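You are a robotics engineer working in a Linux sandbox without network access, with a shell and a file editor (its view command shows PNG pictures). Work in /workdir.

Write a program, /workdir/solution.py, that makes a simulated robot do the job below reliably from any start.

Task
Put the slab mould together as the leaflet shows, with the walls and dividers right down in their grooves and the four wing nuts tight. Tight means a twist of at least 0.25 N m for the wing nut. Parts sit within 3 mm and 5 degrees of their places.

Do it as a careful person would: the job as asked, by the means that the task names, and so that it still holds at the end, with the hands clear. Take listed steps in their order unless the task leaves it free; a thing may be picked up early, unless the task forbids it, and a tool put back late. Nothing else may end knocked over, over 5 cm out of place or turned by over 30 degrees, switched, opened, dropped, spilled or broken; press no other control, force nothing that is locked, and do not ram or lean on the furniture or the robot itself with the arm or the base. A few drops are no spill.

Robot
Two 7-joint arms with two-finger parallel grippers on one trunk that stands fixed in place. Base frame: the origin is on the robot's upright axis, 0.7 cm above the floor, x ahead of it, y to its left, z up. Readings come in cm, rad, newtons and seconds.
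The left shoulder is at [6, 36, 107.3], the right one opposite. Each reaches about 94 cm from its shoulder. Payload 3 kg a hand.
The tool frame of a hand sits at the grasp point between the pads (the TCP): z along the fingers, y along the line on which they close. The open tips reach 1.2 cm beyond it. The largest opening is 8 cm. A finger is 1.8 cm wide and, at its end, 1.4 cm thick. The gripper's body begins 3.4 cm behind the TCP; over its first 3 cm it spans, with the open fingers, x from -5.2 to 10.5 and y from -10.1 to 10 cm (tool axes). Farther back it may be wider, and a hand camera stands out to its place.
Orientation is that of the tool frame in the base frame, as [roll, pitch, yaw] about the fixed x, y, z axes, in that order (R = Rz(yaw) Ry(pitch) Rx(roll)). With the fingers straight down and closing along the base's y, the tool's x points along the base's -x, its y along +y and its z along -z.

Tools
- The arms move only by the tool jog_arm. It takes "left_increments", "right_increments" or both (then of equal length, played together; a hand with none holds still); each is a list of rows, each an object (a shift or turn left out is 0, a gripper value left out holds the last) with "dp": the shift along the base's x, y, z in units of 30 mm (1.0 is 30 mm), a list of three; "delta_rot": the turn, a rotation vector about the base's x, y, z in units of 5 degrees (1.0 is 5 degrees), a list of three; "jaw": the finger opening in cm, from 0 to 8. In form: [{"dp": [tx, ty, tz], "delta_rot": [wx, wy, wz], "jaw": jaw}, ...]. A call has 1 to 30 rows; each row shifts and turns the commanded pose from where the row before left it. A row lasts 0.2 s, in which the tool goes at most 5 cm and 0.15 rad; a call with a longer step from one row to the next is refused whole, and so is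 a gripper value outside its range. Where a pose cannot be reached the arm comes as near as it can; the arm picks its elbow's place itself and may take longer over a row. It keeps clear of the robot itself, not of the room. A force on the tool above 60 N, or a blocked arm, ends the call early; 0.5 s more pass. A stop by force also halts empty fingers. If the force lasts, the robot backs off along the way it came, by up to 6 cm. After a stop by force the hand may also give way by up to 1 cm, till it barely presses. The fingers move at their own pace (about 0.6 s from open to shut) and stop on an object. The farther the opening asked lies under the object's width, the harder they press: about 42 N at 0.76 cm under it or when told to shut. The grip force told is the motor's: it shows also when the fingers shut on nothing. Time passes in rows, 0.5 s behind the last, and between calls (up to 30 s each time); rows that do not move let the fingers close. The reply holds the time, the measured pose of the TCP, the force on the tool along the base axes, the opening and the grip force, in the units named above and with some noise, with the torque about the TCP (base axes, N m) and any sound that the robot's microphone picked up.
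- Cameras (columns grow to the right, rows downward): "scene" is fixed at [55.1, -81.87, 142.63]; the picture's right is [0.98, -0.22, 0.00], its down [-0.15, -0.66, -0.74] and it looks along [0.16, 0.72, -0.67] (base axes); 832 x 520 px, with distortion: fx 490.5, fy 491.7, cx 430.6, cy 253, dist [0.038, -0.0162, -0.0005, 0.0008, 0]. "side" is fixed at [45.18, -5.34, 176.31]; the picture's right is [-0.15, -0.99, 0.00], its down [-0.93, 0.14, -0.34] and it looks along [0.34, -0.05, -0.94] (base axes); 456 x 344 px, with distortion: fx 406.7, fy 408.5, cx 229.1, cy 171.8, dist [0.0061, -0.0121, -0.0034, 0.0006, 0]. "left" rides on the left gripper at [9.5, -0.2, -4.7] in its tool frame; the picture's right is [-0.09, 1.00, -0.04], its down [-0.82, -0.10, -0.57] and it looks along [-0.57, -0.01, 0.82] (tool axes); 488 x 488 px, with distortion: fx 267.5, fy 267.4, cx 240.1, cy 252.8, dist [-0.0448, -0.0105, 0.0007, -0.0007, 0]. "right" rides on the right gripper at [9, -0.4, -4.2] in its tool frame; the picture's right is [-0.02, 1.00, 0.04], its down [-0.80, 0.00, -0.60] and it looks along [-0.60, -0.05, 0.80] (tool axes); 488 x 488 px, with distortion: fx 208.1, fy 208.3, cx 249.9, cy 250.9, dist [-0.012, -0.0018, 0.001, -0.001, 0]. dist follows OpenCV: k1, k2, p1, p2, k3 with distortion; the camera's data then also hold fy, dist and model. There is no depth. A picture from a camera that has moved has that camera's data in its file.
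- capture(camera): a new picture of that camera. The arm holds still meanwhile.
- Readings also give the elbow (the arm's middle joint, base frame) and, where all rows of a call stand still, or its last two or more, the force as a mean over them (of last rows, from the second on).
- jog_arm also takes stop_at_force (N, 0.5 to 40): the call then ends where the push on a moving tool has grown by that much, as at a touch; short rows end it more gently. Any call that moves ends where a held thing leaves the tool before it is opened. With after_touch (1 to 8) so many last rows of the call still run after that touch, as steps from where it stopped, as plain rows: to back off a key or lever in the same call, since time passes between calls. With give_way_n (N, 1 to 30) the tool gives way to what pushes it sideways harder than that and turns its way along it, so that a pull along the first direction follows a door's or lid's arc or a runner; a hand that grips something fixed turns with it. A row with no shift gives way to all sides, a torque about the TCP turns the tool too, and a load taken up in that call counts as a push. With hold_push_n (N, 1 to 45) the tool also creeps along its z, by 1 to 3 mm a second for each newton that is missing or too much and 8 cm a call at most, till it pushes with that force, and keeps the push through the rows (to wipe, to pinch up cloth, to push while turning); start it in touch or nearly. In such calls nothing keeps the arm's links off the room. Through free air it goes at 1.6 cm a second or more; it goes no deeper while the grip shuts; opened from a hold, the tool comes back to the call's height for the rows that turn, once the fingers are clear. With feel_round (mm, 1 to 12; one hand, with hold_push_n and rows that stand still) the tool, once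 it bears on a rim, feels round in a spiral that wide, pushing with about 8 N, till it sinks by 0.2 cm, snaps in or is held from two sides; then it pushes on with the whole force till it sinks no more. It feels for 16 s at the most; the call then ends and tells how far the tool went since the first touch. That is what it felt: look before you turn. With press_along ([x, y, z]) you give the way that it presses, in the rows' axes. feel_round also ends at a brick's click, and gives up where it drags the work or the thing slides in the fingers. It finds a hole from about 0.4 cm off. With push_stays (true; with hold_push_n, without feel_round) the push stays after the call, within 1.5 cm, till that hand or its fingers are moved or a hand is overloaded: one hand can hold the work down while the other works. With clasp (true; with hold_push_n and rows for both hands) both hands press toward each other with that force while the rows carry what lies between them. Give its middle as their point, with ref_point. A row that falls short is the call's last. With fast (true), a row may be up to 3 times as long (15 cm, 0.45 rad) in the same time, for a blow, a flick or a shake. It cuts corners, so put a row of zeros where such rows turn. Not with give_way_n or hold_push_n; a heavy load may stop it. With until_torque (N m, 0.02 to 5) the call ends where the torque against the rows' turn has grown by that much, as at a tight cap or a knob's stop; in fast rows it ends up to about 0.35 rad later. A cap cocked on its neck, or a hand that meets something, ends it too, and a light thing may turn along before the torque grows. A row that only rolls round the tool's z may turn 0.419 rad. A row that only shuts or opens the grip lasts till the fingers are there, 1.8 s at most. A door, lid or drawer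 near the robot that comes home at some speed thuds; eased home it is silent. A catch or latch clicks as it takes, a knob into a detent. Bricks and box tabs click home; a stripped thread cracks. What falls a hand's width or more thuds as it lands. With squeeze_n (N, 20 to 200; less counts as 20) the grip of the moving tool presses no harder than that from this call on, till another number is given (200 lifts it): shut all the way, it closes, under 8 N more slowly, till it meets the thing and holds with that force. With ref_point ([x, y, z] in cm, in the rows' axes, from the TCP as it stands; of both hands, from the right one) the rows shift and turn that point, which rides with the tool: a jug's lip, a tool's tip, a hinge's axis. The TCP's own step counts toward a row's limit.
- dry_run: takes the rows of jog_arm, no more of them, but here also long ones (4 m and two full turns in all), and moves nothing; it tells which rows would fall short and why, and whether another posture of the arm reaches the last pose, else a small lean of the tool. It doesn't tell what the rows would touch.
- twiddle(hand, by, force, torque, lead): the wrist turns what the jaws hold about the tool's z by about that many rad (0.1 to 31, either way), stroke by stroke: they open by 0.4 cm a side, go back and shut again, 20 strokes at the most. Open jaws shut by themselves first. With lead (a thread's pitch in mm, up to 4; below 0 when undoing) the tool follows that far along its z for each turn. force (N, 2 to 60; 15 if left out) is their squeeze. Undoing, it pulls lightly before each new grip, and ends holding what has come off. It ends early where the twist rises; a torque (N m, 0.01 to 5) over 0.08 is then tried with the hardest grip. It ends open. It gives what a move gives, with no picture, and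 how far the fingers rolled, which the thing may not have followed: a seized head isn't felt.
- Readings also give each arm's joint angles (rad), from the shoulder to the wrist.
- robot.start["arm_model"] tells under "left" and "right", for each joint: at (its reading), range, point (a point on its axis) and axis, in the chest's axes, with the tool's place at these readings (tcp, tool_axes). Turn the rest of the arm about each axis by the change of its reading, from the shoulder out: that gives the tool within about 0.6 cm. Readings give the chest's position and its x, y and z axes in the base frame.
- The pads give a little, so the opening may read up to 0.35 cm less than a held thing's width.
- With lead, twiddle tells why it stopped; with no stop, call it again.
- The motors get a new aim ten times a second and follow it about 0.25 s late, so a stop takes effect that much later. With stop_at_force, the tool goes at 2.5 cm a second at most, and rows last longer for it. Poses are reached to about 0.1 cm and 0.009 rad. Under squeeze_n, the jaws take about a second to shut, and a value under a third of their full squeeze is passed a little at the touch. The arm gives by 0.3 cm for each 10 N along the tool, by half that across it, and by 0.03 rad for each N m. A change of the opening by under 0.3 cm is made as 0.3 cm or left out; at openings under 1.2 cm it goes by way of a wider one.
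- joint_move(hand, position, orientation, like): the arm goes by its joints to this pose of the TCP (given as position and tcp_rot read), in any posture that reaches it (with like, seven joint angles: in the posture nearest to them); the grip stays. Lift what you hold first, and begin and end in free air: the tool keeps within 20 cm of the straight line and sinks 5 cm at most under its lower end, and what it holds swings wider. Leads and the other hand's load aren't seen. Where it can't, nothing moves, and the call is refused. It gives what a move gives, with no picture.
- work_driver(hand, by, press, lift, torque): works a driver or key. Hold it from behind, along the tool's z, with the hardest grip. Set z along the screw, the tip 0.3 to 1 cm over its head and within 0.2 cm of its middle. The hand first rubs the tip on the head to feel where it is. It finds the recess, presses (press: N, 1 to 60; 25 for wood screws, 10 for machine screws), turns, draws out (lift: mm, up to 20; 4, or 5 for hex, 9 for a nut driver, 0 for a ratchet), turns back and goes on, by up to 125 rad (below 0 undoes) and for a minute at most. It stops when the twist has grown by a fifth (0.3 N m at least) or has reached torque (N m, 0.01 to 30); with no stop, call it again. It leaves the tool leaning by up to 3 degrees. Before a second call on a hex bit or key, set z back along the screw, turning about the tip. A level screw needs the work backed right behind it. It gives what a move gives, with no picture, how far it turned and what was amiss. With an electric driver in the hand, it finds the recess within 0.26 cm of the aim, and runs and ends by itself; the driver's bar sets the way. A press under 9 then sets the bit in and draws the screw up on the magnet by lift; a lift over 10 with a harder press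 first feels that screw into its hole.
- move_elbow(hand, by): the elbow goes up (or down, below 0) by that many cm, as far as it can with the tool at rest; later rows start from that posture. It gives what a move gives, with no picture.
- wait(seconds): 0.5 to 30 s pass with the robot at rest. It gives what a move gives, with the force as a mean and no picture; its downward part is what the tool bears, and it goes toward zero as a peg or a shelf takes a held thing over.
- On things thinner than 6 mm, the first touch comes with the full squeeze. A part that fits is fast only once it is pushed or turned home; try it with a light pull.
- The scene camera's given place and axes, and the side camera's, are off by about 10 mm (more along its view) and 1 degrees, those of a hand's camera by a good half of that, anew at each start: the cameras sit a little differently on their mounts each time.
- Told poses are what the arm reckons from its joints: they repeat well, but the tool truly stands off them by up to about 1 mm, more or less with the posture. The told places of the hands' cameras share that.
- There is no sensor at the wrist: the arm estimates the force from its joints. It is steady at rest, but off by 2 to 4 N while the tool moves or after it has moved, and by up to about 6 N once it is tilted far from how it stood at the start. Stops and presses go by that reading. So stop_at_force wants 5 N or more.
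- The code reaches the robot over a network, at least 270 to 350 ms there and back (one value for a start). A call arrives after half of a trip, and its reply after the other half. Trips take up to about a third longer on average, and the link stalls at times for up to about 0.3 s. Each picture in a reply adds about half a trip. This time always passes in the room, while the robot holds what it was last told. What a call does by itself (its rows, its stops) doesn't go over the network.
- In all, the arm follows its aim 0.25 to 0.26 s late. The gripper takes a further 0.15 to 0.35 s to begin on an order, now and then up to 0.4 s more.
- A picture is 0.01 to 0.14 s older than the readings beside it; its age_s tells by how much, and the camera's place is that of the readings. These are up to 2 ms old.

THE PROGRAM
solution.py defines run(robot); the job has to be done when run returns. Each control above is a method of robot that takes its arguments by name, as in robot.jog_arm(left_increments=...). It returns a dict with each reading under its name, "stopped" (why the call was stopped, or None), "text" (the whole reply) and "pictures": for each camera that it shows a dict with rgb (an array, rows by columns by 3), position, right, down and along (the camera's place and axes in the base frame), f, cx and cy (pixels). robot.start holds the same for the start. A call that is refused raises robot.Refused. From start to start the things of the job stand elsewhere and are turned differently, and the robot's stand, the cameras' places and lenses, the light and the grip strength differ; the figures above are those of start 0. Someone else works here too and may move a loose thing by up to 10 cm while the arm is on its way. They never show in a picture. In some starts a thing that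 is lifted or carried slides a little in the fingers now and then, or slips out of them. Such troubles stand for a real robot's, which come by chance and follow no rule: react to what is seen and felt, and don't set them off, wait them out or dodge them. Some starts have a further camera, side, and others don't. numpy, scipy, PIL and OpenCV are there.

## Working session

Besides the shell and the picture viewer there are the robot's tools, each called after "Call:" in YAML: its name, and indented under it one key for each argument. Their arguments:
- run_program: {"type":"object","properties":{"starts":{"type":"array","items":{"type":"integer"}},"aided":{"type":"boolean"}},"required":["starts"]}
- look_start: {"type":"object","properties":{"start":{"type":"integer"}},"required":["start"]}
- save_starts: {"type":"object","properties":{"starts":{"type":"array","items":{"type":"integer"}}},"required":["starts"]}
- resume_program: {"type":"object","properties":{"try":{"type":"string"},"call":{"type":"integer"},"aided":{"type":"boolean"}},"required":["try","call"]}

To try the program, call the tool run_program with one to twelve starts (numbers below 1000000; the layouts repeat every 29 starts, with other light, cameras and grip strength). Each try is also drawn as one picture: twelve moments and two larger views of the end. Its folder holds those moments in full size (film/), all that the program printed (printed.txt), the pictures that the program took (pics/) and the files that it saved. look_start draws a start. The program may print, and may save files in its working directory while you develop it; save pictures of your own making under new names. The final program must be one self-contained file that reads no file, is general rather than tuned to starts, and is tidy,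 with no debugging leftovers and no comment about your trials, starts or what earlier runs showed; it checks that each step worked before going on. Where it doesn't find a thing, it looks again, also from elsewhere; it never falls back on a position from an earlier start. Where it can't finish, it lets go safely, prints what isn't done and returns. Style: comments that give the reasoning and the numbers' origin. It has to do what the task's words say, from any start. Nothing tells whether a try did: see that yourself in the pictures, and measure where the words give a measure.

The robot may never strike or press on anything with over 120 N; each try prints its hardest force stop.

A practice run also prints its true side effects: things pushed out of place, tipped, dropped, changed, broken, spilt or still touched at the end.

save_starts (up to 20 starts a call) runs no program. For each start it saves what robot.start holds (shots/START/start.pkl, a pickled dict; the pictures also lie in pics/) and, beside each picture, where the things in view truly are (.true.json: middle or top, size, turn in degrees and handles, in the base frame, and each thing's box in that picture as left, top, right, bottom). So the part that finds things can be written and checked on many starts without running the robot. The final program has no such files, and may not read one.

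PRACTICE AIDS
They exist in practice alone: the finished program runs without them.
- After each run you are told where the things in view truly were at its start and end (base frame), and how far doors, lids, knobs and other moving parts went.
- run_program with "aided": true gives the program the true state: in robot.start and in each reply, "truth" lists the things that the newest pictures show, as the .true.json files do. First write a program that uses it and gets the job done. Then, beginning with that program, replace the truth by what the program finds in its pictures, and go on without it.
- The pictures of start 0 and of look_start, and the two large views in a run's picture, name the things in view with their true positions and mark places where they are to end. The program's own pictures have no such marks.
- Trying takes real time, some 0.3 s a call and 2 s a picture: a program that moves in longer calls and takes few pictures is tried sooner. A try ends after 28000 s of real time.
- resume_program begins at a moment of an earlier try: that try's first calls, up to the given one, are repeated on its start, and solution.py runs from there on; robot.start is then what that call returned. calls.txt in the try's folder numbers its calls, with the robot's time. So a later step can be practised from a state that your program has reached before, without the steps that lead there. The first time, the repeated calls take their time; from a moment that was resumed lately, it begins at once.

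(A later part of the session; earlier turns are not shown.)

```bash
cd /workdir && sed -n 1,300p src/f_job.py
```

```text
# --------------------------------------------------------------------------
# The assembly
# --------------------------------------------------------------------------

# The leaflet's steps in order. Each part's place in the mould as (x, y, z, yaw),
# with the walls' grooves facing inward, and how far it slides down into it.
WALL_TOP = 5.6 - GROOVE_DEPTH
BAR_TOP = WALL_TOP + 1.3
STEPS = (("long wall", [(0, -8.25, WALL_TOP - 2.8, 0), (0, 8.25, WALL_TOP - 2.8, 180)], GROOVE_DEPTH),
         ("short wall", [(11.25, 0, WALL_TOP - 2.8, 90), (-11.25, 0, WALL_TOP - 2.8, -90)], 5.6),
         ("white divider", [(0, y, 2.45, 0) for y in (-2.617, 2.617)], WALL_TOP),
         ("blue divider", [(x, 0, 2.45, 90) for x in (-3.617, 3.617)], WALL_TOP),
         ("clamp bar", [(x, 0, WALL_TOP + 0.65, 90) for x in (-11.25, 11.25)], STUD_TOP - WALL_TOP),
         ("wing nut", [(x, y, BAR_TOP + 1.05, 0) for x, y in STUDS], STUD_TOP - BAR_TOP))
FREE_STROKES = 9     # of the 13 or so half turns, at 0.1 a turn, from a stud's tip to the bar
FAST, SLOW = 23, 8   # degrees a row, on a free thread and toward the end
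WINGS_CLEAR = 4.8    # the wings, 3.6 across, have to pass between the open fingers
TIGHT = 0.45         # N m: the 0.25 asked for, with a margin for the arm's estimate of it
HALF_TURN = pose(rotation=turn(180 * Z))


class Job(Handler):
    def __init__(self, robot):
        super().__init__(robot)
        # A degenerate fit in numpy or Qhull is worth another look, like any other trouble.
        self.setbacks = (Trouble, robot.Refused, ValueError, RuntimeError)
        self.base_in_reach = False
        self.unchecked = []   # nuts on their studs that are not known to be tight

    def slots(self, kind):
        """The places for this kind of part that are still empty, in the mould's frame."""
        places = next(places for name, places, _ in STEPS if name == kind)
        slots = [pose(np.multiply(place[:3], self.shapes[kind].scale), turn(place[3] * Z)) for place in places]
        return [slot for slot in slots if all(apart(slot, b.pose)[0] > 0.1 for b in self.placed)]

    def travel_in(self, kind):
        return next(depth for name, _, depth in STEPS if name == kind) * self.shapes[kind].scale

    # ---- Bringing the base within reach

    def overreach(self, base):
        """By how much the hardest of the empty places lies beyond easy reach."""
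        worst = -np.inf
        for kind, arms, slot in self.duties:
            place, beyond = base @ slot, []
            for arm in arms:
                way = (place[:3, 3] - arm.shoulder)[:2]
                # Gripping a long part off its middle, or leaning along it, gains about 6.
                gain = 0 if kind == "wing nut" else 6 * abs(unit(way) @ place[:2, 0])
                beyond.append(np.linalg.norm(way) - gain - (arm.upper + arm.fore + arm.offset - 3))
            worst = max(worst, min(beyond))
        return worst

    def plan_pull(self):
        """Where to slide the base, and the parts that lie in its way."""
        self.duties = [(kind, self.arms if kind == "wing nut" else
                        {self.nearest_arm(b.centre) for b in self.loose if b.kind == kind} or self.arms, slot)
                       for kind in KIT for slot in self.slots(kind)]
        start, shape = self.mould.pose, self.shapes["base"]
        rim = shape.points[shape.points[:, 2] < shape.low[2] + 0.01][::2] + 0.4 * Z

        def outline_gap(body, path):
            """Distance, seen from above, from the moving base to a body."""
            points = np.concatenate([apply(inverse(p), body.points) for p in path])
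            return (abs(points[:, :2]) - shape.high[:2]).max(1).min()

        options = []
        for back, aside, spin in itertools.product(range(-2, 21), range(-12, 13, 2), range(-20, 21, 5)):
            goal = pose(start[:3, 3] + (-back, aside, 0), turn(spin * Z) @ start[:3, :3])
            # It may jut over the table's edge only so far that pressing a wall in can't tip it.
            jut = -self.bench.inside(apply(goal, np.array([11.25 * X, -11.25 * X, 8.25 * Y, -8.25 * Y]) * shape.scale)).min()
            if jut < 2.5:
                beyond = self.overreach(goal)
                options.append((max(0, beyond + 1) + 4 * max(0, beyond - 0.8) + 0.5 * max(0, jut + 2)
                                + 0.03 * np.hypot(back, aside) + 0.02 * abs(spin), goal))
        best = (np.inf, start, [])
        for cost, goal in sorted(options, key=lambda o: o[0]):
            if cost >= best[0]:
                break
            path = [between(start, goal, share) for share in np.linspace(0.2, 1, 5)]
            for body in self.boards + [b for b in self.fixtures if b.kind == "leaflet"]:
                cost += 3 * max(0, min(0.7, outline_gap(body, [start])) - outline_gap(body, path))
            blocking = [b for b in self.loose if outline_gap(b, path) < min(0.5, outline_gap(b, [start]) - 0.1)]
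            cost += sum({"wing nut": 1.0, "clamp bar": 2.5}.get(b.kind, 8.0) for b in blocking)
            # The hand will need room between the finished mould and the nuts.
            cost += sum(0.03 * max(0, 5 - outline_gap(b, [goal]).clip(0)) ** 2 for b in self.loose if b.kind == "wing nut")
            if cost < best[0]:
                best = (cost, goal, blocking)
        log('pull',start[:2,3],'->',best[1][:2,3],'spin',apart(start,best[1])[1],'cost',best[0],'beyond',self.overreach(best[1]),'inside',self.bench.inside(best[1][:3,3]),[b.kind for b in best[2]]) #D
        return best[1:]

    def pull_base(self):
        """Slide the base nearer by its two front studs, one in each hand."""
        goal, blocking = self.plan_pull()
        if apart(self.mould.pose, goal)[0] < 2.5 and self.overreach(self.mould.pose) < max(0.5, self.overreach(goal) + 0.5):
            self.base_in_reach = True
            return
        if blocking:
            self.move_aside(blocking[:1], [self.mould.at(between(self.mould.pose, goal, share)) for share in (0.5, 1)])
            return
        left, right = self.arms
        start = self.mould.pose
        self.locate_mould(self.look_at(right, [(self.mould.centre, yaw, 55, 27) for yaw in (0, 70)]))
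        if apart(start, self.mould.pose)[0] > 1:
            return
        start = self.mould.pose
        studs = apply(start, np.array([(x, y, STUD_TOP) for x, y in STUDS]) * self.shapes["base"].scale)
        studs = sorted(sorted(studs, key=lambda s: s[0])[:2], key=lambda s: -s[1])
        yaw = heading(studs[1] - studs[0])
        holds = {left: hand_pose(studs[0] - 2.6 * Z, yaw), right: hand_pose(studs[1] - 2.6 * Z, yaw + 180)}
        for arm in (right, left):
            self.travel(arm, shifted(holds[arm], 6 * Z), 2.5)
        for arm in self.arms:
            if arm.lower(6, 0.5) > 0.3:
                raise Trouble("the fingers met something above a stud")
        for arm in self.arms:
            arm.grip(0.0)
        if all(0.25 < arm.opening < 0.9 for arm in self.arms):
            motions = [between(start, goal, k / 25) @ inverse(start) for k in range(1, 26)]
            rows = {arm.name + "_increments": arm.rows([motion @ arm.aim for motion in motions]) for arm in self.arms}
            # It slides with under 10 N; much more means that it has run into something.
            left.readings.update(self.robot.jog_arm(**rows, stop_at_force=20))
            log('pulled',left.readings['stopped'],[a.read('ft_force') for a in self.arms]) #D
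            ends = [arm.pose[:3, 3] for arm in self.arms]
            spin = turn((heading(ends[1] - ends[0]) - yaw) * Z)
            self.mould.pose = pose((np.mean(ends, 0) - spin @ np.mean(studs, 0)) * (1, 1, 0), spin) @ start
        for arm in self.arms:
            arm.aim = arm.pose
            arm.grip(2.5)
        for arm in self.arms:
            arm.lift(6)
        self.park(right)
        self.locate_mould(self.look_at(left, [(self.mould.centre, yaw, 55, 27) for yaw in (-90, -20)]))
        self.base_in_reach = apart(self.mould.pose, goal)[0] < 1.5

    # ---- Walls, dividers and bars

    def vantage(self, arm, goal, highest):
        """The pose from which the other hand best sees what the holding hand's camera,
        which looks along the load, can't: how the load has slid and tipped in the grip."""
        watcher, depth = arm.other, self.travel_in(arm.load.kind)
        part = arm.load.at(shifted(goal, (depth - 0.5) * Z))
        tools = [shifted(goal, rise * Z) @ inverse(arm.load.pose) for rise in (depth, 0, highest + 1)]
        best, least = None, np.inf
        for yaw, dip in itertools.product(range(0, 360, 15), (22, 36, 50)):
            for distance in (21, 24, 27, 30, 34, 39):
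                tool = watcher.watching(part.centre - 1.5 * Z, yaw, dip, distance)
                if (watcher.reaches(tool, 1.5, 30) and all(watcher.room(tool, t) > 4 for t in tools)
                        and self.clearance(watcher, tool, 8) >= 2):
                    points, _, _, gradients = watcher.imagine(tool, tools[0]).edges(part, self.things())
                    levers = leverage(part.pose, points, gradients)[:, [0, 2, 4]]
                    # What counts is the doubt at the part's ends, where a degree is about 0.2 cm.
                    doubt = np.diag(np.linalg.inv(levers.T @ levers + np.eye(3))) @ (1, 1, 0.2 ** 2)
                    if doubt < least:
                        best, least = tool, doubt
                    break
        if best is None:
            raise Trouble("the other hand finds no place to watch from")
        log('vantage',pp(best),least**.5) #D
        return best

    def measure(self, arm, part):
        """Where a part in or under the hand is, from both hands' cameras. The mould is
        fitted in the same pictures, so that the arms' and cameras' own errors cancel."""
        views = near, far = arm.look(), arm.other.look()
        self.locate_mould([far], [part])
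        seen_from_afar = self.mould.pose
        hunt(self.mould, [near], self.loose + [part], (0.1, 0.1, 0.07, 0, 0, 0.2))
        far.told = self.mould.pose @ inverse(seen_from_afar) @ far.told
        refine({self.mould: (0.1, 0.1, 0.05, 0, 0, 0.3)}, views, self.loose + [part], trim=CAMERA_ERROR)
        # Between flat pads a part can only slide and swivel; a large slip has to prove itself.
        fits = []
        for slip, handicap in ((0.1, 0.0), (0.6, 0.06)):
            fit = part.at(part.pose)
            hunt(fit, views, self.things(), (slip, 0.04, slip, 0, 10 * slip, 0))
            refine({fit: (0.2, 0.05, 0.2, 0.02, 1, 0.1)}, views, self.things(), reaches=(3, 2, 2))
            fits.append((edge_share(fit, views, self.things()) - handicap, fit))
        share, fit = max(fits, key=lambda f: f[0])
        _d=inverse(part.pose)@fit.pose; log('   in hand',_d[:3,3],rotvec_of(_d[:3,:3]),'shares',[round(float(f[0]),2) for f in fits],'arms',self.mould.centre-seen_from_afar[:3,3],'views',[v.index for v in views]); NOTES.setdefault('fits',[]).append(([(v.index,v.trim,v.told) for v in views],part.kind,fit.pose,self.mould.pose,[(b.kind,b.pose) for b in self.placed],part.pose)) #D
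        if share < 0.3:
            raise Trouble(f"can't make out the {part.kind}")
        return fit

    def measure_load(self, arm, slot):
        """The load's pose in its slot's frame."""
        self.check_load(arm)
        part = self.measure(arm, arm.load.at(arm.pose @ arm.load.pose))
        slip = inverse(arm.pose @ arm.load.pose) @ part.pose
        arm.load.pose = nudged(arm.load.pose, np.r_[slip[:3, 3] * (1, 0, 1), rotvec_of(slip[:3, :3]) * Y])
        arm.aim = arm.pose
        return inverse(self.mould.pose @ slot) @ part.pose

    def insert(self, arm, slot):
        """Line the load up over its slot, work it in and press it home."""
        kind, depth = arm.load.kind, self.travel_in(arm.load.kind)
        ends = np.outer((-0.5, 0.5), arm.load.shape.size * X)

        def tool_at(height):
            """The tool's pose that holds the load square and this far above its seat."""
            seat = self.mould.pose @ slot
            return seat @ pose(height * Z) @ inverse(seat @ offset) @ arm.pose

        # Till the mould has been seen again the load stays above its studs.
        over_studs = self.shapes["base"].high[2] + 1.2 - arm.load.at(slot).corners[:, 2].min()
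        vantage = self.vantage(arm, self.mould.pose @ slot, over_studs)
        if self.way(arm.other, arm.other.pose, vantage, 8, True):
            self.travel(arm.other, vantage, 8)
        self.carry(arm, shifted(self.mould.pose @ slot, over_studs * Z))
        self.travel(arm.other, vantage, 8)
        for width in (0.15, 0.22, 0.3):
            for _ in range(4):
                offset = self.measure_load(arm, slot)
                log('  hover error',offset[:3,3]-(depth+.6)*Z,rotvec_of(offset[:3,:3])) #D
                if abs(apply(offset, ends) - ends - (depth + 0.6) * Z).max() < 0.3:
                    break
                arm.slide(tool_at(depth + 0.6), 0.5, stop_at_force=10)
            # An end that catches on the rim swivels the part under less force than
            # the arm can feel, so the cameras check that both ends have entered.
            for sweep in (width, 1.4 * width, 1.4 * width):
                entry = tool_at(depth - 0.2)
                arm.slide(shifted(entry, max(0, arm.aim[2, 3] - entry[2, 3] - 0.4) * Z), 0.3, stop_at_force=20)
                arm.wiggle(entry, self.mould.pose @ slot, sweep, min(0.5, depth - 0.2), stop_at_force=25)
                _f=arm.read('ft_force') #D
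                offset = self.measure_load(arm, slot)
                sunk = depth - apply(offset, ends)[:, 2]
                log('  entered',sunk,'off',offset[:2,3],rotvec_of(offset[:3,:3]),_f) #D
                if sunk.min() > 0.3:
                    break
            home = tool_at(0)
            if sunk.min() > 0.3 and self.press_home(arm, home, self.mould.pose @ slot):
                break
            arm.lift(home[2, 3] + depth + 0.8 - arm.aim[2, 3])
        else:
            raise Trouble(f"the {kind} does not go in")
        part = self.measure(arm, self.release(arm).at(self.mould.pose @ slot))
        _d=inverse(self.mould.pose@slot)@part.pose; log('  SEATED',kind,_d[:3,3],rotvec_of(_d[:3,:3])) #D
        error = abs(apply(inverse(self.mould.pose @ slot) @ part.pose, ends) - ends).max()
        self.loose.append(part)
        # The pictures are good to about 0.15. Where they leave doubt, touch decides:
        # a part can be right down only in its grooves or on its studs.
        if error > 0.8 or (error > 0.25 and not self.pressed_down(part, self.mould.pose @ slot)):
            raise Trouble(f"the {kind} is not in its place")
        self.loose.remove(part)
        self.add_to_mould(kind, slot)

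    def pressed_down(self, part, seat):
        """Press on both ends of a part with the shut fingers; tells if they are down."""
        heights = []
        for x in np.array((-1, 1)) * min(part.shape.high[0] - 2.5, 8):   # clear of walls and studs
            top = apply(seat, (x, 0, part.shape.high[2]))
            options = [(arm, hand_pose(top + (tip_depth(lean) - 0.2) * Z, heading(seat[:3, 0]) + yaw, lean), abs(lean))
                       for arm in self.arms for yaw in (0, 180) for lean in (0, -20, 20)]
            arm, tool, _ = min(options, key=lambda o: strain(*o[:2]) + 0.1 * o[2] + 0.01 * sum(apart(o[0].pose, o[1])))
            self.travel(arm, shifted(tool, 4 * Z), 0)
            arm.settle(shifted(tool, 4 * Z))
            arm.lower(3)
            arm.lower(1.8, 0.12, 12)
            heights.append(arm.pose[2, 3] - tool[2, 3])
            arm.lift(4)
        log('  FELT',part.kind,np.array(heights)) #D
        return max(heights) < 0.22

    def press_home(self, arm, home, seat):
        """Push an entered part down, easing it past whatever stops it on the way
        (the dividers' slots meet at half depth). Returns whether it got right down."""
        for sweep, push in ((0.12, 8), (0.2, 8), (0.28, 12), (0.2, 20)):
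            arm.slide(shifted(home, (arm.aim[2, 3] - home[2, 3]) * Z), stop_at_force=20)
            arm.lower(arm.aim[2, 3] - home[2, 3] + 0.7, 0.3, push + 4)
            log('  pressed',arm.pose[2,3]-home[2,3],arm.read('ft_force')) #D
            if arm.pose[2, 3] - home[2, 3] < 0.2:
                return True
            arm.wiggle(arm.aim, seat, sweep, 0, hold_push_n=push)
            arm.aim = arm.pose
            log('  eased',arm.pose[2,3]-home[2,3],arm.read('ft_force')) #D
        return arm.pose[2, 3] - home[2, 3] < 0.2

    def slab_step(self, kind):
        """Put in one more wall, divider or bar, or take it a step toward that."""
        turns = [pose()] if "wall" in kind else [pose(), HALF_TURN]
        slots = [slot @ half for slot in self.slots(kind) for half in turns]
        parts = self.loose_parts(kind)
        goals = [(0, self.mould.pose @ slot) for slot in slots]

        def plans():
            """Each part's best plan for each place, costed with what that leaves to its twin."""
            table = {(part, k): self.plan(part, self.arms, goals[k:k + len(turns)]) for part in self.loose
                     if part.kind == kind and not lies_flat(part) for k in range(0, len(slots), len(turns))}
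            log('plans',[(k,p and round(p.cost,1)) for (_,k),p in table.items()]) #D
            return [plan._replace(cost=plan.cost + 0.7 * min([twin.cost if twin else 30 for (other, j), twin in table.items()
                                                              if other is not part and j != k], default=0))
                    for (part, k), plan in table.items() if plan]

        def cost_alone(part, limit=np.inf):
            plan = self.plan(part, self.arms, [(0, part.pose)] if lies_flat(part) else goals)
            return plan.cost if plan and plan.cost < limit else np.inf

        # Where neither part has a plan they take turns, since either may be in the other's way.
        plan = min(plans(), key=lambda p: p.cost, default=None)
```

```bash
cd /workdir && sed -n 301,600p src/f_job.py; cat dev/wrap.py dev/main.py dev/x8.py
```

```text
        part = plan.part if plan else parts[0]
        self.loose.sort(key=lambda b: b is part)
        self.inspect(plan.arm if plan else self.nearest_arm(part.centre), part)
        if part not in self.loose:
            return
        slabs = [b for b in self.loose if b is not part and b.kind != "wing nut"]
        if lies_flat(part) or (kind != "clamp bar" and part.gap(slabs + [self.mould], 4) < 3):
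            now = cost_alone(part)
            if now > 12 and self.shove(part, lambda: cost_alone(part, now - 2)):
                return
        if lies_flat(part):
            first, plan = self.plan_hand_over(part, goals + self.way_stations(part)) or (None, None)
            if plan is None:
                raise Trouble(f"found no way to stand the {kind} up")
            self.hand_over(first, plan)
        else:
            plan = min((p for p in plans() if p.part is part), key=lambda p: p.cost, default=None)
            plan = plan or self.plan(part, self.arms, self.way_stations(part))
            if plan is None:
                self.move_aside([part])
                return
            self.pick(plan)
        for slot, (_, goal) in zip(slots, goals):
            if goal is plan.goal:
                self.insert(plan.arm, slot)
                return
        self.set_down(plan.arm, plan.goal)

    def way_stations(self, part):
        """Goals for a part that no one grip brings to its place. The mould's floor, or for a bar
        the walls' tops, is level and in both hands' reach. A divider would not stand there."""
        height, yaws = (WALL_TOP, (90, 270)) if part.kind == "clamp bar" else (0, (0, 180, 20, 200, -20, 160))
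        goals = [self.mould.pose @ pose((x, 0, height * part.shape.scale + part.shape.size[2] / 2), turn(yaw * Z))
                 for x in (0, -1.5, 1.5) for yaw in yaws if "divider" not in part.kind]
        return [(20 + 0.1 * rank, goal) for rank, goal in enumerate(goals)
                if part.at(shifted(goal, 0.6 * Z)).gap(self.things(but=[part])) > 0.5]

    def loose_parts(self, kind):
        if kind in self.missing():
            self.search_table()
        parts = [b for b in self.loose if b.kind == kind]
        if not parts:
            raise Trouble(f"no {kind} is to be seen")
        return parts

    # ---- Wing nuts

    def wound_up(self, arm, at):
        """The hand over a point, rolled so that a half turn ends as far past mid-roll."""
        return hand_pose(at, heading(at - arm.shoulder) + arm.roll_range.mean() + 90)

    def circle(self, arm, at, opening=None):
        """Locate the mould from three sides while hovering at a point, and end wound up.
        Seen in the very posture of the job, the arm's own errors cancel."""
        self.travel(arm, self.wound_up(arm, at) @ HALF_TURN, opening)
        views = [arm.look()]
        for _ in range(2):
            arm.spin(-90)
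            views.append(arm.look())
        self.locate_mould(views)
        return views

    def start_nut(self, arm, slot):
        """Set the held nut on its stud and turn it till the thread holds it."""
        def over_stud(rise):
            """The tool's pose with the nut's foot this far above the stud's tip."""
            centre = (self.mould.pose @ slot)[:3, 3] + (self.travel_in("wing nut") + rise) * Z
            tool = self.wound_up(arm, centre)
            return shifted(tool, centre - apply(tool, arm.load.centre))

        views = self.circle(arm, over_stud(2.5)[:3, 3])
        self.check_load(arm)
        # The bar, which fills these pictures, has play; the stud itself has the last word.
        tip = apply(self.mould.pose, (*slot[:2, 3], self.shapes["base"].high[2]))
        stud = Body("stud", STUD_TIP, pose(tip))
        hunt(stud, views, [], (0.1, 0.1, 0.03, 0, 0, 0))
        refine({stud: (0.2, 0.2, 0.05, 0, 0, 0)}, views, [], trim=ARM_ERROR, reaches=(3, 2, 2))
        log('  stud',stud.centre-tip,edge_share(stud, views, [])) #D
        if edge_share(stud, views, []) > 0.45:
            self.mould.pose = shifted(self.mould.pose, (stud.centre - tip).clip(-0.25, 0.25) * (1, 1, 0))
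        for feel in (0, 0, 3, 5):
            arm.settle(over_stud(0.5))
            arm.lower(1.2, 0.15, 5.0)
            log('  on stud',arm.pose[2,3]-over_stud(0)[2,3],arm.read('ft_force')) #D
            if feel:
                arm.send([{}] * 2, hold_push_n=8, feel_round=feel)
                arm.aim = arm.pose
                log('  felt',arm.pose[:3,3]-over_stud(0)[:3,3],arm.readings['text'][-400:]) #D
            arm.spin(180, hold_push_n=6)
            arm.aim = pressed = arm.pose
            log('  turned',arm.pose[2,3]-over_stud(0)[2,3],arm.read('ft_force'),arm.read('wrist_torque'),arm.opening) #D
            # A nut whose thread has taken holds against a light pull.
            arm.slide(shifted(pressed, 0.6 * Z), 0.1, stop_at_force=12)
            log('  pulled',arm.pose[2,3]-pressed[2,3],arm.read('ft_force'),arm.opening) #D
            self.check_load(arm)
            if arm.pose[2, 3] - pressed[2, 3] < 0.4:
                return
            arm.lift(0.5)
            arm.spin(-180)
        raise Trouble("the nut does not take the thread")

    def nut_hold(self, arm, nut):
        """The pose that holds a nut on its stud by the hub, as near wound up as the wings
        allow, and the turn that is left from there. The fingertips stay 0.45 above the
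        bar, so that the same height serves from the first turn to the last."""
        on_stud = self.mould.pose @ nut.pose
        tool = self.wound_up(arm, on_stud[:3, 3] + (nut.shape.low[2] + 1.2 + 0.45) * Z)
        further = wrapped(2 * (heading(on_stud[:3, 0]) - heading(tool[:3, 0])), about=-60) / 2
        return pose(tool[:3, 3], turn(further * Z) @ tool[:3, :3]), 180 + further

    def let_go_of_nut(self, arm, nut):
        nut.pose = pose(nut.centre, turn(heading((inverse(self.mould.pose) @ arm.pose)[:3, 0]) * Z))
        arm.grip(WINGS_CLEAR)

    def screw(self, arm, nut, speeds, ease=0):
        """From open fingers round the nut, turn it by half turns, one for each of the speeds,
        till it is tight; then undo it by `ease`. Returns the turn and whether it got tight."""
        turned, tight = 0.0, False
        for speed in speeds:
            hold, angle = self.nut_hold(arm, nut)
            arm.spin(arm.posture(arm.aim)[2] - arm.posture(hold)[2])
            arm.settle(hold, 0.15)
            arm.grip(0.0)
            _w=arm.opening #D
            if not 0.9 < arm.opening < 1.8:
                if 0.4 < arm.opening < 0.9:   # a bare stud: the nut has fallen off
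                    self.take_from_mould(nut)
                    self.unchecked.remove(nut)
                arm.grip(WINGS_CLEAR)
                raise Trouble("the fingers missed the nut's hub")
            tight = bool(arm.spin(angle, speed, until_torque=TIGHT))
            turned += arm.posture(hold)[2] - arm.posture(arm.pose)[2]
            log('  stroke',round(turned),'of',round(angle),arm.pose[:3,3]-hold[:3,3],_w,arm.opening,arm.read('ft_force'),arm.read('wrist_torque')) #D
            if tight and ease:
                arm.spin(-min(ease, arm.roll_range[1] - 10 - arm.posture(arm.aim)[2]), SLOW)
            self.let_go_of_nut(arm, nut)
            if tight:
                break
        arm.lift(4)
        return turned, tight

    def advance_nut(self):
        """Take one nut a step further: stand it up, pass it across, or screw it on."""
        def by_hub(grasp):
            return grasp[2, 2] < -0.999 and abs(grasp[0, 0]) > 0.95

        def on_studs(slots):
            return [(0, self.mould.pose @ slot @ pose(1.2 * Z, turn(yaw * Z))) for slot in slots for yaw in (0, 90, 180, 270)]

        def plan_for(nut):
            if nut.pose[2, 2] < 0.9:
                return None
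            # Where no arm reaches both the nut and a stud, it changes hands on a clamp bar.
            bars = [self.mould.pose @ b.pose @ pose((x, 0, (b.shape.size[2] + nut.shape.size[2]) / 2), turn(yaw * Z))
                    for b in self.placed if b.kind == "clamp bar" and nut.centre[2] < self.mould.centre[2] + WALL_TOP
                    for x in (-4, 0, 4) for yaw in (0, 180)]
            bars = [(20 + sum(strain(arm, hand_pose(goal[:3, 3] + 4 * X)) for arm in self.arms)
                     + 0.3 * max(0, 10 - self.bench.inside(goal[:3, 3])), goal) for goal in bars]
            return self.plan(nut, self.arms, on_studs(self.slots("wing nut")) + bars, by_hub)

        nuts = self.loose_parts("wing nut")
        plan = min(filter(None, map(plan_for, nuts)), key=lambda p: p.cost, default=None)
        if plan is None:
            self.move_aside(nuts, useful=plan_for)
            return
        self.inspect(plan.arm, plan.part)
        plan = plan_for(plan.part) if plan.part in self.loose else None
        if plan is None:
            return
        arm = plan.arm
        slot = min(self.slots("wing nut"), key=lambda s: apart(self.mould.pose @ s, plan.goal)[0])
        self.pick(plan)
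        if apart(self.mould.pose @ slot, plan.goal)[0] > 3:
            self.set_down(arm, plan.goal)
            return
        self.park(arm.other)
        self.start_nut(arm, slot)
        arm.load, nut = None, self.add_to_mould("wing nut", slot)
        self.let_go_of_nut(arm, nut)
        self.unchecked.append(nut)
        # A bar juts over the walls, so a nut that is run right down levers the bar's other end
        # up. The first nut stays a little high; the second is run down and eased off again.
        if any(abs(free[0, 3] - slot[0, 3]) < 1 for free in self.slots("wing nut")):
            self.screw(arm, nut, [FAST] * FREE_STROKES)
        else:
            self.screw(arm, nut, [FAST] * FREE_STROKES + [SLOW] * 8, ease=110)

    def tighten(self):
        """Tighten the nut whose turn it is. If it still turned far, parts may have
        settled under it, so all the nuts are tried once more."""
        nut = self.unchecked[0]
        arm = min(self.arms, key=lambda a: strain(a, self.nut_hold(a, nut)[0]) + 0.01 * apart(a.pose, self.mould.pose)[0])
        self.park(arm.other)
        self.circle(arm, self.nut_hold(arm, nut)[0][:3, 3] + 4 * Z, WINGS_CLEAR)
        hold = self.nut_hold(arm, nut)[0]
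        arm.spin(arm.posture(arm.aim)[2] - arm.posture(hold)[2])
        arm.settle(shifted(hold, 4 * Z))
        if arm.lower(4) > 0.3:
            raise Trouble("the fingers met something above a nut")
        turned, tight = self.screw(arm, nut, [SLOW / 2] + [SLOW] * 11)
        log('NUT',nut.centre[:2].round(),arm.name,round(turned),tight) #D
        if not tight:
            raise Trouble("a nut turns without getting tight")
        self.unchecked.remove(nut)
        if turned > 45:   # the pads alone slip by up to 25 degrees before they meet the wings
            self.unchecked += [b for b in self.placed if b.kind == "wing nut" and b not in self.unchecked]

    # ---- The whole job

    def recover(self):
        """After trouble: put down what is still held and rise clear."""
        for arm in self.arms:
            arm.aim = arm.pose
            if arm.load and arm.opening < max(0.12, arm.load_width - 0.5):
                arm.load = None
            if arm.load:
                self.park(arm.other)
                self.set_down(arm, arm.load_origin)

    def persist(self, step, done, tries):
        """Repeat a step till it is done, recovering from trouble on the way."""
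        for _ in range(tries):
            if done():
                return
            try:
                checkpoint(self,getattr(step,'__name__',getattr(step,'args',''))) #D
                self.recover()
                step()
            except self.setbacks as trouble:
                print("Trying again:", trouble)
                log('TROUBLE',trouble if isinstance(trouble,Trouble) else _tb.format_exc()); self.troubles=getattr(self,'troubles',0)+1 #D
                if self.troubles>MAX_TROUBLES: raise KeyError('too many troubles') #D
        if not done():
            raise Trouble("gave up after repeated tries")

    def nut_step(self):
        return self.advance_nut() if self.slots("wing nut") else self.tighten()

    def assemble(self):
        self.persist(self.survey, lambda: self.surveyed, 3)
        self.persist(self.pull_base, lambda: self.base_in_reach, 10)
        for kind, _, _ in STEPS[:-1]:
            self.persist(functools.partial(self.slab_step, kind), lambda: not self.slots(kind), 14)
        self.persist(self.nut_step, lambda: not self.slots("wing nut") and not self.unchecked, 60)

    def stand_back(self):
        """Leave nothing in the hands, take them clear, and tell what is not done."""
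        with contextlib.suppress(*self.setbacks):
            self.recover()
        for arm in self.arms:
            with contextlib.suppress(*self.setbacks):
                if arm.load:   # it has no way back to its place: lay it on what is below
                    arm.lower(arm.aim[2, 3] - self.bench.height)
                    self.release(arm)
                self.park(arm)
        for kind, count in KIT.items():
            left_out = count - sum(b.kind == kind for b in self.placed)
            if left_out:
                print(f"Not done: {kind}, {left_out} of {count} not in place")
        if self.unchecked:
            print(f"Not done: wing nut, {len(self.unchecked)} not known to be tight")


def run(robot):
    job = Job(robot)
    try:
        job.assemble()
        print("The mould is together and its four nuts are tight.")
    except Trouble as trouble:
        print("Stopping:", trouble)
    job.stand_back()


# ---- development wrapper (not part of the final program)
import pickle as _pickle, time as _time, traceback as _tb
np.set_printoptions(suppress=True,precision=2,linewidth=220)
SH=[]; LOG=[]; NOTES={}; _RD=[None]
def log(*a):
    LOG.append('%6.1f '%(_RD[0]['t'] if _RD[0] else 0)+' '.join('%.2f'%x if isinstance(x,(float,np.floating)) else str(x) for x in a))
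def pp(T): return '%s y%.0f tilt%.0f'%(T[:3,3].round(1),heading(-T[:3,0]),angle_between(T[:3,2],-Z))
_vinit=View.__init__
def _vi(s,pic,arm,hands):
    _vinit(s,pic,arm,hands)
    if not hands: return
    p={k:v for k,v in pic.items() if k!='rgb'}
    p.update(cam=arm.name,tcp=arm.pose[:3,3],R=arm.pose[:3,:3],jaw=arm.opening,other=(arm.other.pose,arm.other.opening),t=arm.readings['t'],png=cv2.imencode('.png',pic['rgb'])[1])
    s.index=len(SH); SH.append(p)
View.__init__=_vi
_send=Arm.send
def _sd(s,rows,**o):
    _RD[0]=s.readings
    q0=s.read('joint angles'); st=_send(s,rows,**o)
    NOTES.setdefault('calls',[]).append((CALLS[0],s.readings['t'],s.name,len(rows),o,st,s.pose,s.read('joint angles'),s.read('elbow'),s.opening,s.read('ft_force'),s.read('wrist_torque'),s.readings['text']))
    if st and 'blocked' in st: log('  joints',q0,s.read('joint angles'),s.read('elbow'),pp(s.pose))
    snd=[l for l in s.readings.get('text','').split('\n') if 'sound' in l.lower() or 'heard' in l.lower() or 'short' in l.lower()]
    if st or snd: log('  STOP',s.name,str(st)[:130],s.read('ft_force'),str(snd)[:200] if snd else '')
    return st
Arm.send=_sd
def dump(J):
    NOTES['arms']={a.name:(a.mount,a.white) for a in J.arms}
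    _pickle.dump((SH,NOTES),open('shots.pkl','wb')); open('log.txt','w').write('\n'.join(LOG)+'\n')
def snap(J): return dict(mould=J.mould.pose.copy(),scale=J.mould.shape.scale,loose=[(b.kind,b.pose.copy()) for b in J.loose],n=len(SH))

CALLS=[0]
class Counting:
    def __init__(s,r): s._r=r; s.start=r.start; s.Refused=r.Refused
    def __getattr__(s,n):
        f=getattr(s._r,n)
        def g(*a,**k):
            CALLS[0]+=1
            return f(*a,**k)
        return g
def enc(o):
    if isinstance(o,(Shape,Body,Bench,Grid)): return ('@',type(o).__name__,enc(o.__dict__))
    if isinstance(o,dict): return {k:enc(v) for k,v in o.items()}
    if isinstance(o,list): return [enc(v) for v in o]
    return o
def dec(o):
    if isinstance(o,tuple) and len(o)==3 and isinstance(o[0],str) and o[0]=='@':
        c={'Shape':Shape,'Body':Body,'Bench':Bench,'Grid':Grid}[o[1]]; x=c.__new__(c); x.__dict__=dec(o[2]); return x
    if isinstance(o,dict): return {k:dec(v) for k,v in o.items()}
    if isinstance(o,list): return [dec(v) for v in o]
    return o
def checkpoint(J,tag):
    import zlib
    st=enc({k:v for k,v in J.__dict__.items() if k not in ('robot','arms','duties','troubles','slots','setbacks')})
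    st['_arms']=[enc({k:v for k,v in a.__dict__.items() if k in ('mount','white','load','load_width','load_origin')}) for a in J.arms]
    st['_readings']={k:v for k,v in J.arms[0].readings.items() if k not in ('pictures','text')}
    st['_cams']=[{k:v for k,v in a.camera.__dict__.items() if k in ('told','focal','middle','distortion')} for a in J.arms]
    NOTES.setdefault('cp',{})[CALLS[0]]=zlib.compress(_pickle.dumps(st)); log('CHECKPOINT',CALLS[0],tag,'cpu %.0f'%_time.process_time())
def restore(robot,blob):
    import zlib
    st=dec(_pickle.loads(zlib.decompress(blob)))
    start=dict(st.pop('_readings')); start.update({k:v for k,v in robot.start.items() if k.startswith(('left_','right_')) or k=='t'})
    start['pictures']={n:dict(rgb=np.zeros((488,488,3),'uint8'),right=X,down=Y,along=Z,position=X,f=1,cx=1,cy=1) for n in ('left','right')}
    robot.start=start; J=Job(robot)
    for a,d,c in zip(J.arms,st.pop('_arms'),st.pop('_cams')): a.__dict__.update(d); a.camera.__dict__.update(c)
    J.__dict__.update(st); J.room=J.bench.room; return J
MAX_TROUBLES=8
def run(robot):
    robot=Counting(robot)
    try:
        J=restore(robot,BLOB) if 'BLOB' in globals() else Job(robot)
        if 'BLOB' in globals(): CALLS[0]=CALL0
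        if 'experiment' in globals(): experiment(J)
        else:
            try: J.assemble(); log('DONE')
            except (Trouble,KeyError): log(_tb.format_exc())
            J.stand_back()
    except Exception: log(_tb.format_exc())
    dump(J)
# practice only: let go of some slabs on the way
MAX_TROUBLES=14
_carry=Handler.carry; _DR={}
def _c(J,arm,goal):
    kind=arm.load.kind
    if 'rnd' not in _DR: _DR['rnd']=np.random.default_rng(int(J.bench.height*1000))
    rnd=_DR['rnd']
    if kind!='wing nut' and kind not in _DR and not lies_flat(arm.bodies(arm.pose)[-1]) and rnd.random()<.35:
        path=J.way(arm,arm.pose,goal@inverse(arm.load.pose),None,True)
        if path:
            _DR[kind]=1; arm.aim=arm.pose; d=rnd.uniform(.5,9)
            k=next((i for i,p in enumerate(path) if np.linalg.norm((p-path[0])[:2,3])>d),len(path)-1)
            rows=arm.rows(path[:30]); rows[max(2,k-1)]['jaw']=arm.opening+1.2
            log('INJECT',kind,k,round(d,1)); arm.send(rows); arm.aim=arm.pose; arm.grip(0); J.check_load(arm)
    _carry(J,arm,goal)
Handler.carry=_c
```

```bash
cd /workdir && cat dev/summ.py lg.sh dev/at.py dev/cp.py; python3 dev/summ.py 028_start155 028_start163 | cut -c1-220
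```

```text
import sys,re
for run in sys.argv[1:]:
    out=[]
    for l in open(f'/workdir/runs/{run}/log.txt'):
        l=re.sub(r'\s+',' ',l).replace('[ ','[').replace(' ]',']').strip(); t,_,r=l.partition(' ')
        n=[float(x) for x in re.findall(r'-?\d+\.?\d*',r)]
        if r.startswith('pick'): w=r.split(); out.append('\n %s %s %s%s off%.0f t%.0f:'%(t[:-2],w[1][0].upper(),w[2][0],w[3][0],n[5],n[4]))
        elif r.startswith('hover'): out.append('h')
        elif r.startswith('entered'): out.append('E(%.1f,%.1f)'%tuple(n[:2]))
        elif r.startswith('pressed'): out.append('P%.2f'%n[0])
        elif r.startswith('eased'): out.append('e%.2f'%n[0])
        elif r.startswith('SEATED'): out.append('OK(%.2f,%.2f,%.2f)'%tuple(n[:3]))
        elif r.startswith('TROUBLE'): out.append('!!'+re.sub(r'stopped in row \d+ \(\w+ hand\): |; the commanded.*','',r[8:])[:75])
        elif r.startswith(('shove','aside','set down','DONE','handover','INJECT','fallen','meet','NUT','SWING','FINAL')): out.append('<'+r[:60]+'>')
        elif 'Error' in l: out.append(l)
    print('==',run,' '.join(out).replace('0.','.'))
#!/bin/bash
grep -v "  found\|^.\{6,7\} mould\|update\|part edges\|as much as was asked\| plans \|slab fit\| there " runs/$1/log.txt | sed 's/np.float64//g; s/  */ /g; s/\[ /[/g' | cut -c1-${2:-170}
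# at.py run:t run:t ...  -> last picture before time t
exec(open('/workdir/dev/off.py').read())
ims=[]
for a in sys.argv[1:]:
    r,t=a.split(':'); S=pickle.load(open(f'/workdir/runs/{r}/shots.pkl','rb'))[0]
    i=max(i for i,p in enumerate(S) if p['t']<=float(t)); im=np.ascontiguousarray(cv2.imdecode(S[i]['png'],1)[::-1,::-1])
    cv2.putText(im,f"{r} #{i} {S[i]['t']}",(5,480),0,.5,(255,0,0),1); ims.append(im)
sheet(ims,'/workdir/dev/v.png',3)
"""J=at_checkpoint(run,call): the program's state offline"""
exec(open('/workdir/dev/off.py').read())
import zlib,pickle as _pickle
w=open('/workdir/dev/wrap.py').read(); exec(w[w.index('def enc'):w.index('def checkpoint')]); exec(w[w.index('def restore'):])
checkpoint=lambda *a:0
def at_checkpoint(run,call=None):
    N=pickle.load(open('/workdir/runs/'+run+'/shots.pkl','rb'))[1]
    r=FRobot(int(run.split('start')[1])); r.start={}; r.Refused=KeyError
    return restore(r,N['cp'][call if call is not None else max(N['cp'])])
def draw(J,extra=(),k=7,c=None):
    im=np.full((560,760,3),255,'uint8'); c=J.mould.centre[:2] if c is None else c
    px=lambda P:np.int32((c-np.asarray(P)[...,:2])[...,::-1]*k+(380,280))
    for b in J.things()+list(extra):
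        for so in b.shape.solids: cv2.polylines(im,[cv2.convexHull(px(apply(b.pose,so)))],1,(255,0,0) if b in extra else (0,0,0))
    return im
== 028_start155 
 397 L lw off0 t0: <INJECT long wall 6 2.30> !!the long wall slipped out of the fingers 
 541 L lw off-1 t0: h h E(.6,.4) P.11 OK(-.17,.21,.12) 
 610 L lw off0 t0: h h E(.5,.8) P-.18 OK(-.06,-.11,-.28) 
 711 L sw off0 t10: h h E(.7,.7) P.08 OK(-.03,.02,.08) !!the short wall is not in its place 
 810 L sw off0 t1: <INJECT short wall 7 3.10> !!the short wall slipped out of the fingers <fallen short wall 1 .81> 
 964 L sw off0 t1: h h E(.7,.9) P1.13 e1.07 P1.07 e1.05 P1.06 e1.04 P1.03 e1.02 h h E(.7,.8) P2.23 e2.20 P2.21 e2.21 P2.21 e2.19 P2.17 e2.15 h h E(.7,.9) P-.14 OK(-.05,.03,-.09) 
 1181 L sw off0 t10: h h E(.8,.7) P.17 OK(-.08,-.00,-.10) 
 1260 R wd off0 t10: h h E(.8,.7) P.09 OK(.01,.10,.04) 
 1335 R wd off-4 t0: h h E(.6,.7) P-.10 OK(-.11,.15,-.13) 
 1436 R bd off-0 t10: h h E(.7,.6) P.06 OK(.03,.05,.02) 
 1510 R bd off-0 t10: <INJECT blue divider 8 6.00> !!the blue divider slipped out of the fingers 
 1668 R bd off-0 t0: h h E(.7,.7) P-.02 OK(-.03,.08,.03) 
 1742 R cb off-1 t0: h h E(.8,.6) P-.11 OK(-.08,-.12,-.16) 
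 1831 R cb off-1 t10: h h E(.8,.6) P.63 e.02 P.04 OK(-.13,-.05,.04) 
 1915 L wn off0 t0: 
 2058 L wn off0 t0: <aside wing nut to [67.12 39.37 75.3] [-. .42 .91] [67.1 4> 
 2202 L wn off-0 t10: <set down [67.1 39.8 75.8] y90 tilt55 left -.12 [-2. 1.5 .6> 
 2247 L wn off0 t0: <aside wing nut to [7.12 36.37 75.3] [-.07 .42 .91] [69.8> 
 2420 L wn off-0 t10: <set down [69.9 36.8 75.8] y120 tilt55 left -.17 [-1.5 1.9 1> 
 2465 L wn off0 t0: <set down [69.8 -3. 83.] y0 tilt0 left -.14 [-.4 -.2 2.3]> 
 2515 R wn off0 t0: <NUT [-11. 1.] right 282 True> <NUT [11. -1.] left 557 True> <NUT [11. 1.] left 77 True> <NUT [-11. -1.] right 137 True> <NUT [-11. 1.] right 4 True> <NUT [11. -1.] left 3 True> <NUT [11. 1.] left 5 T
== 028_start163 
 245 L lw off-0 t0: <INJECT long wall 8 5.80> !!the long wall slipped out of the fingers <fallen long wall 15 .72> 
 398 L lw off-0 t0: h h h E(.6,.6) P-.05 OK(-.02,.00,-.07) 
 483 L lw off1 t2: !!the fingers missed the long wall <fallen long wall 1 .84> 
 534 L lw off2 t0: h h E(.7,.6) P-.10 OK(.02,.00,-.05) 
 596 L sw off0 t0: h h E(.8,.7) P-.03 OK(-.03,.07,-.02) 
 656 L sw off0 t0: <INJECT short wall 7 2.60> !!the short wall slipped out of the fingers <fallen short wall 1 .79> <meet short wall 5.88 [2.4 .81 -.05] 27.12 [-7.21 . 1.5] 3> 
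 802 L sw off2 t10: <handover [66.1 1.5 92.3] y-151 tilt45 [58.1 -3.4 95.1] y14 t> <set down [64.9 -.3 79.5] y86 tilt10 left .03 [.7 .5 .2]> 
 877 R sw off-0 t0: h h E(.8,.7) P-.01 OK(-.00,.01,-.02) 
 949 R wd off3 t0: h h E(.8,.6) P.07 OK(-.08,-.01,-.01) 
 1024 R wd off-9 t0: !!the right hand did not arrive: the held thing left the tool <fallen white divider 15 .73> <shove white divider 0 []> <meet white divider 16.72 [-1.1 -1. .19] .00 [. . 1.16] > 
 1195 L wd off-10 t17: <handover [71.2 6.5 94.9] y-152 tilt40 [64.4 -.7 93.2] y40 t> <INJECT white divider 5 2.20> !!the white divider slipped out of the fingers <fallen white divider 15 .50> !!no white divider is to be 
 1754 R wd off-0 t0: h h E(.5,1.2) P.17 OK(-.06,-.10,-.05) 
 1813 R bd off0 t0: h h E(.7,.8) P3.52 e3.45 P3.39 e3.29 P3.22 e3.01 P2.14 e2.04 h h h E(.6,.6) P3.55 e3.44 P3.32 e3.18 P3.17 e3.08 P3.10 e3.01 h h E(.8,.7) P3.53 e3.43 P3.41 e3.29 P3.25 e3.11 P3.15 e2.99 !!the blue divi
```

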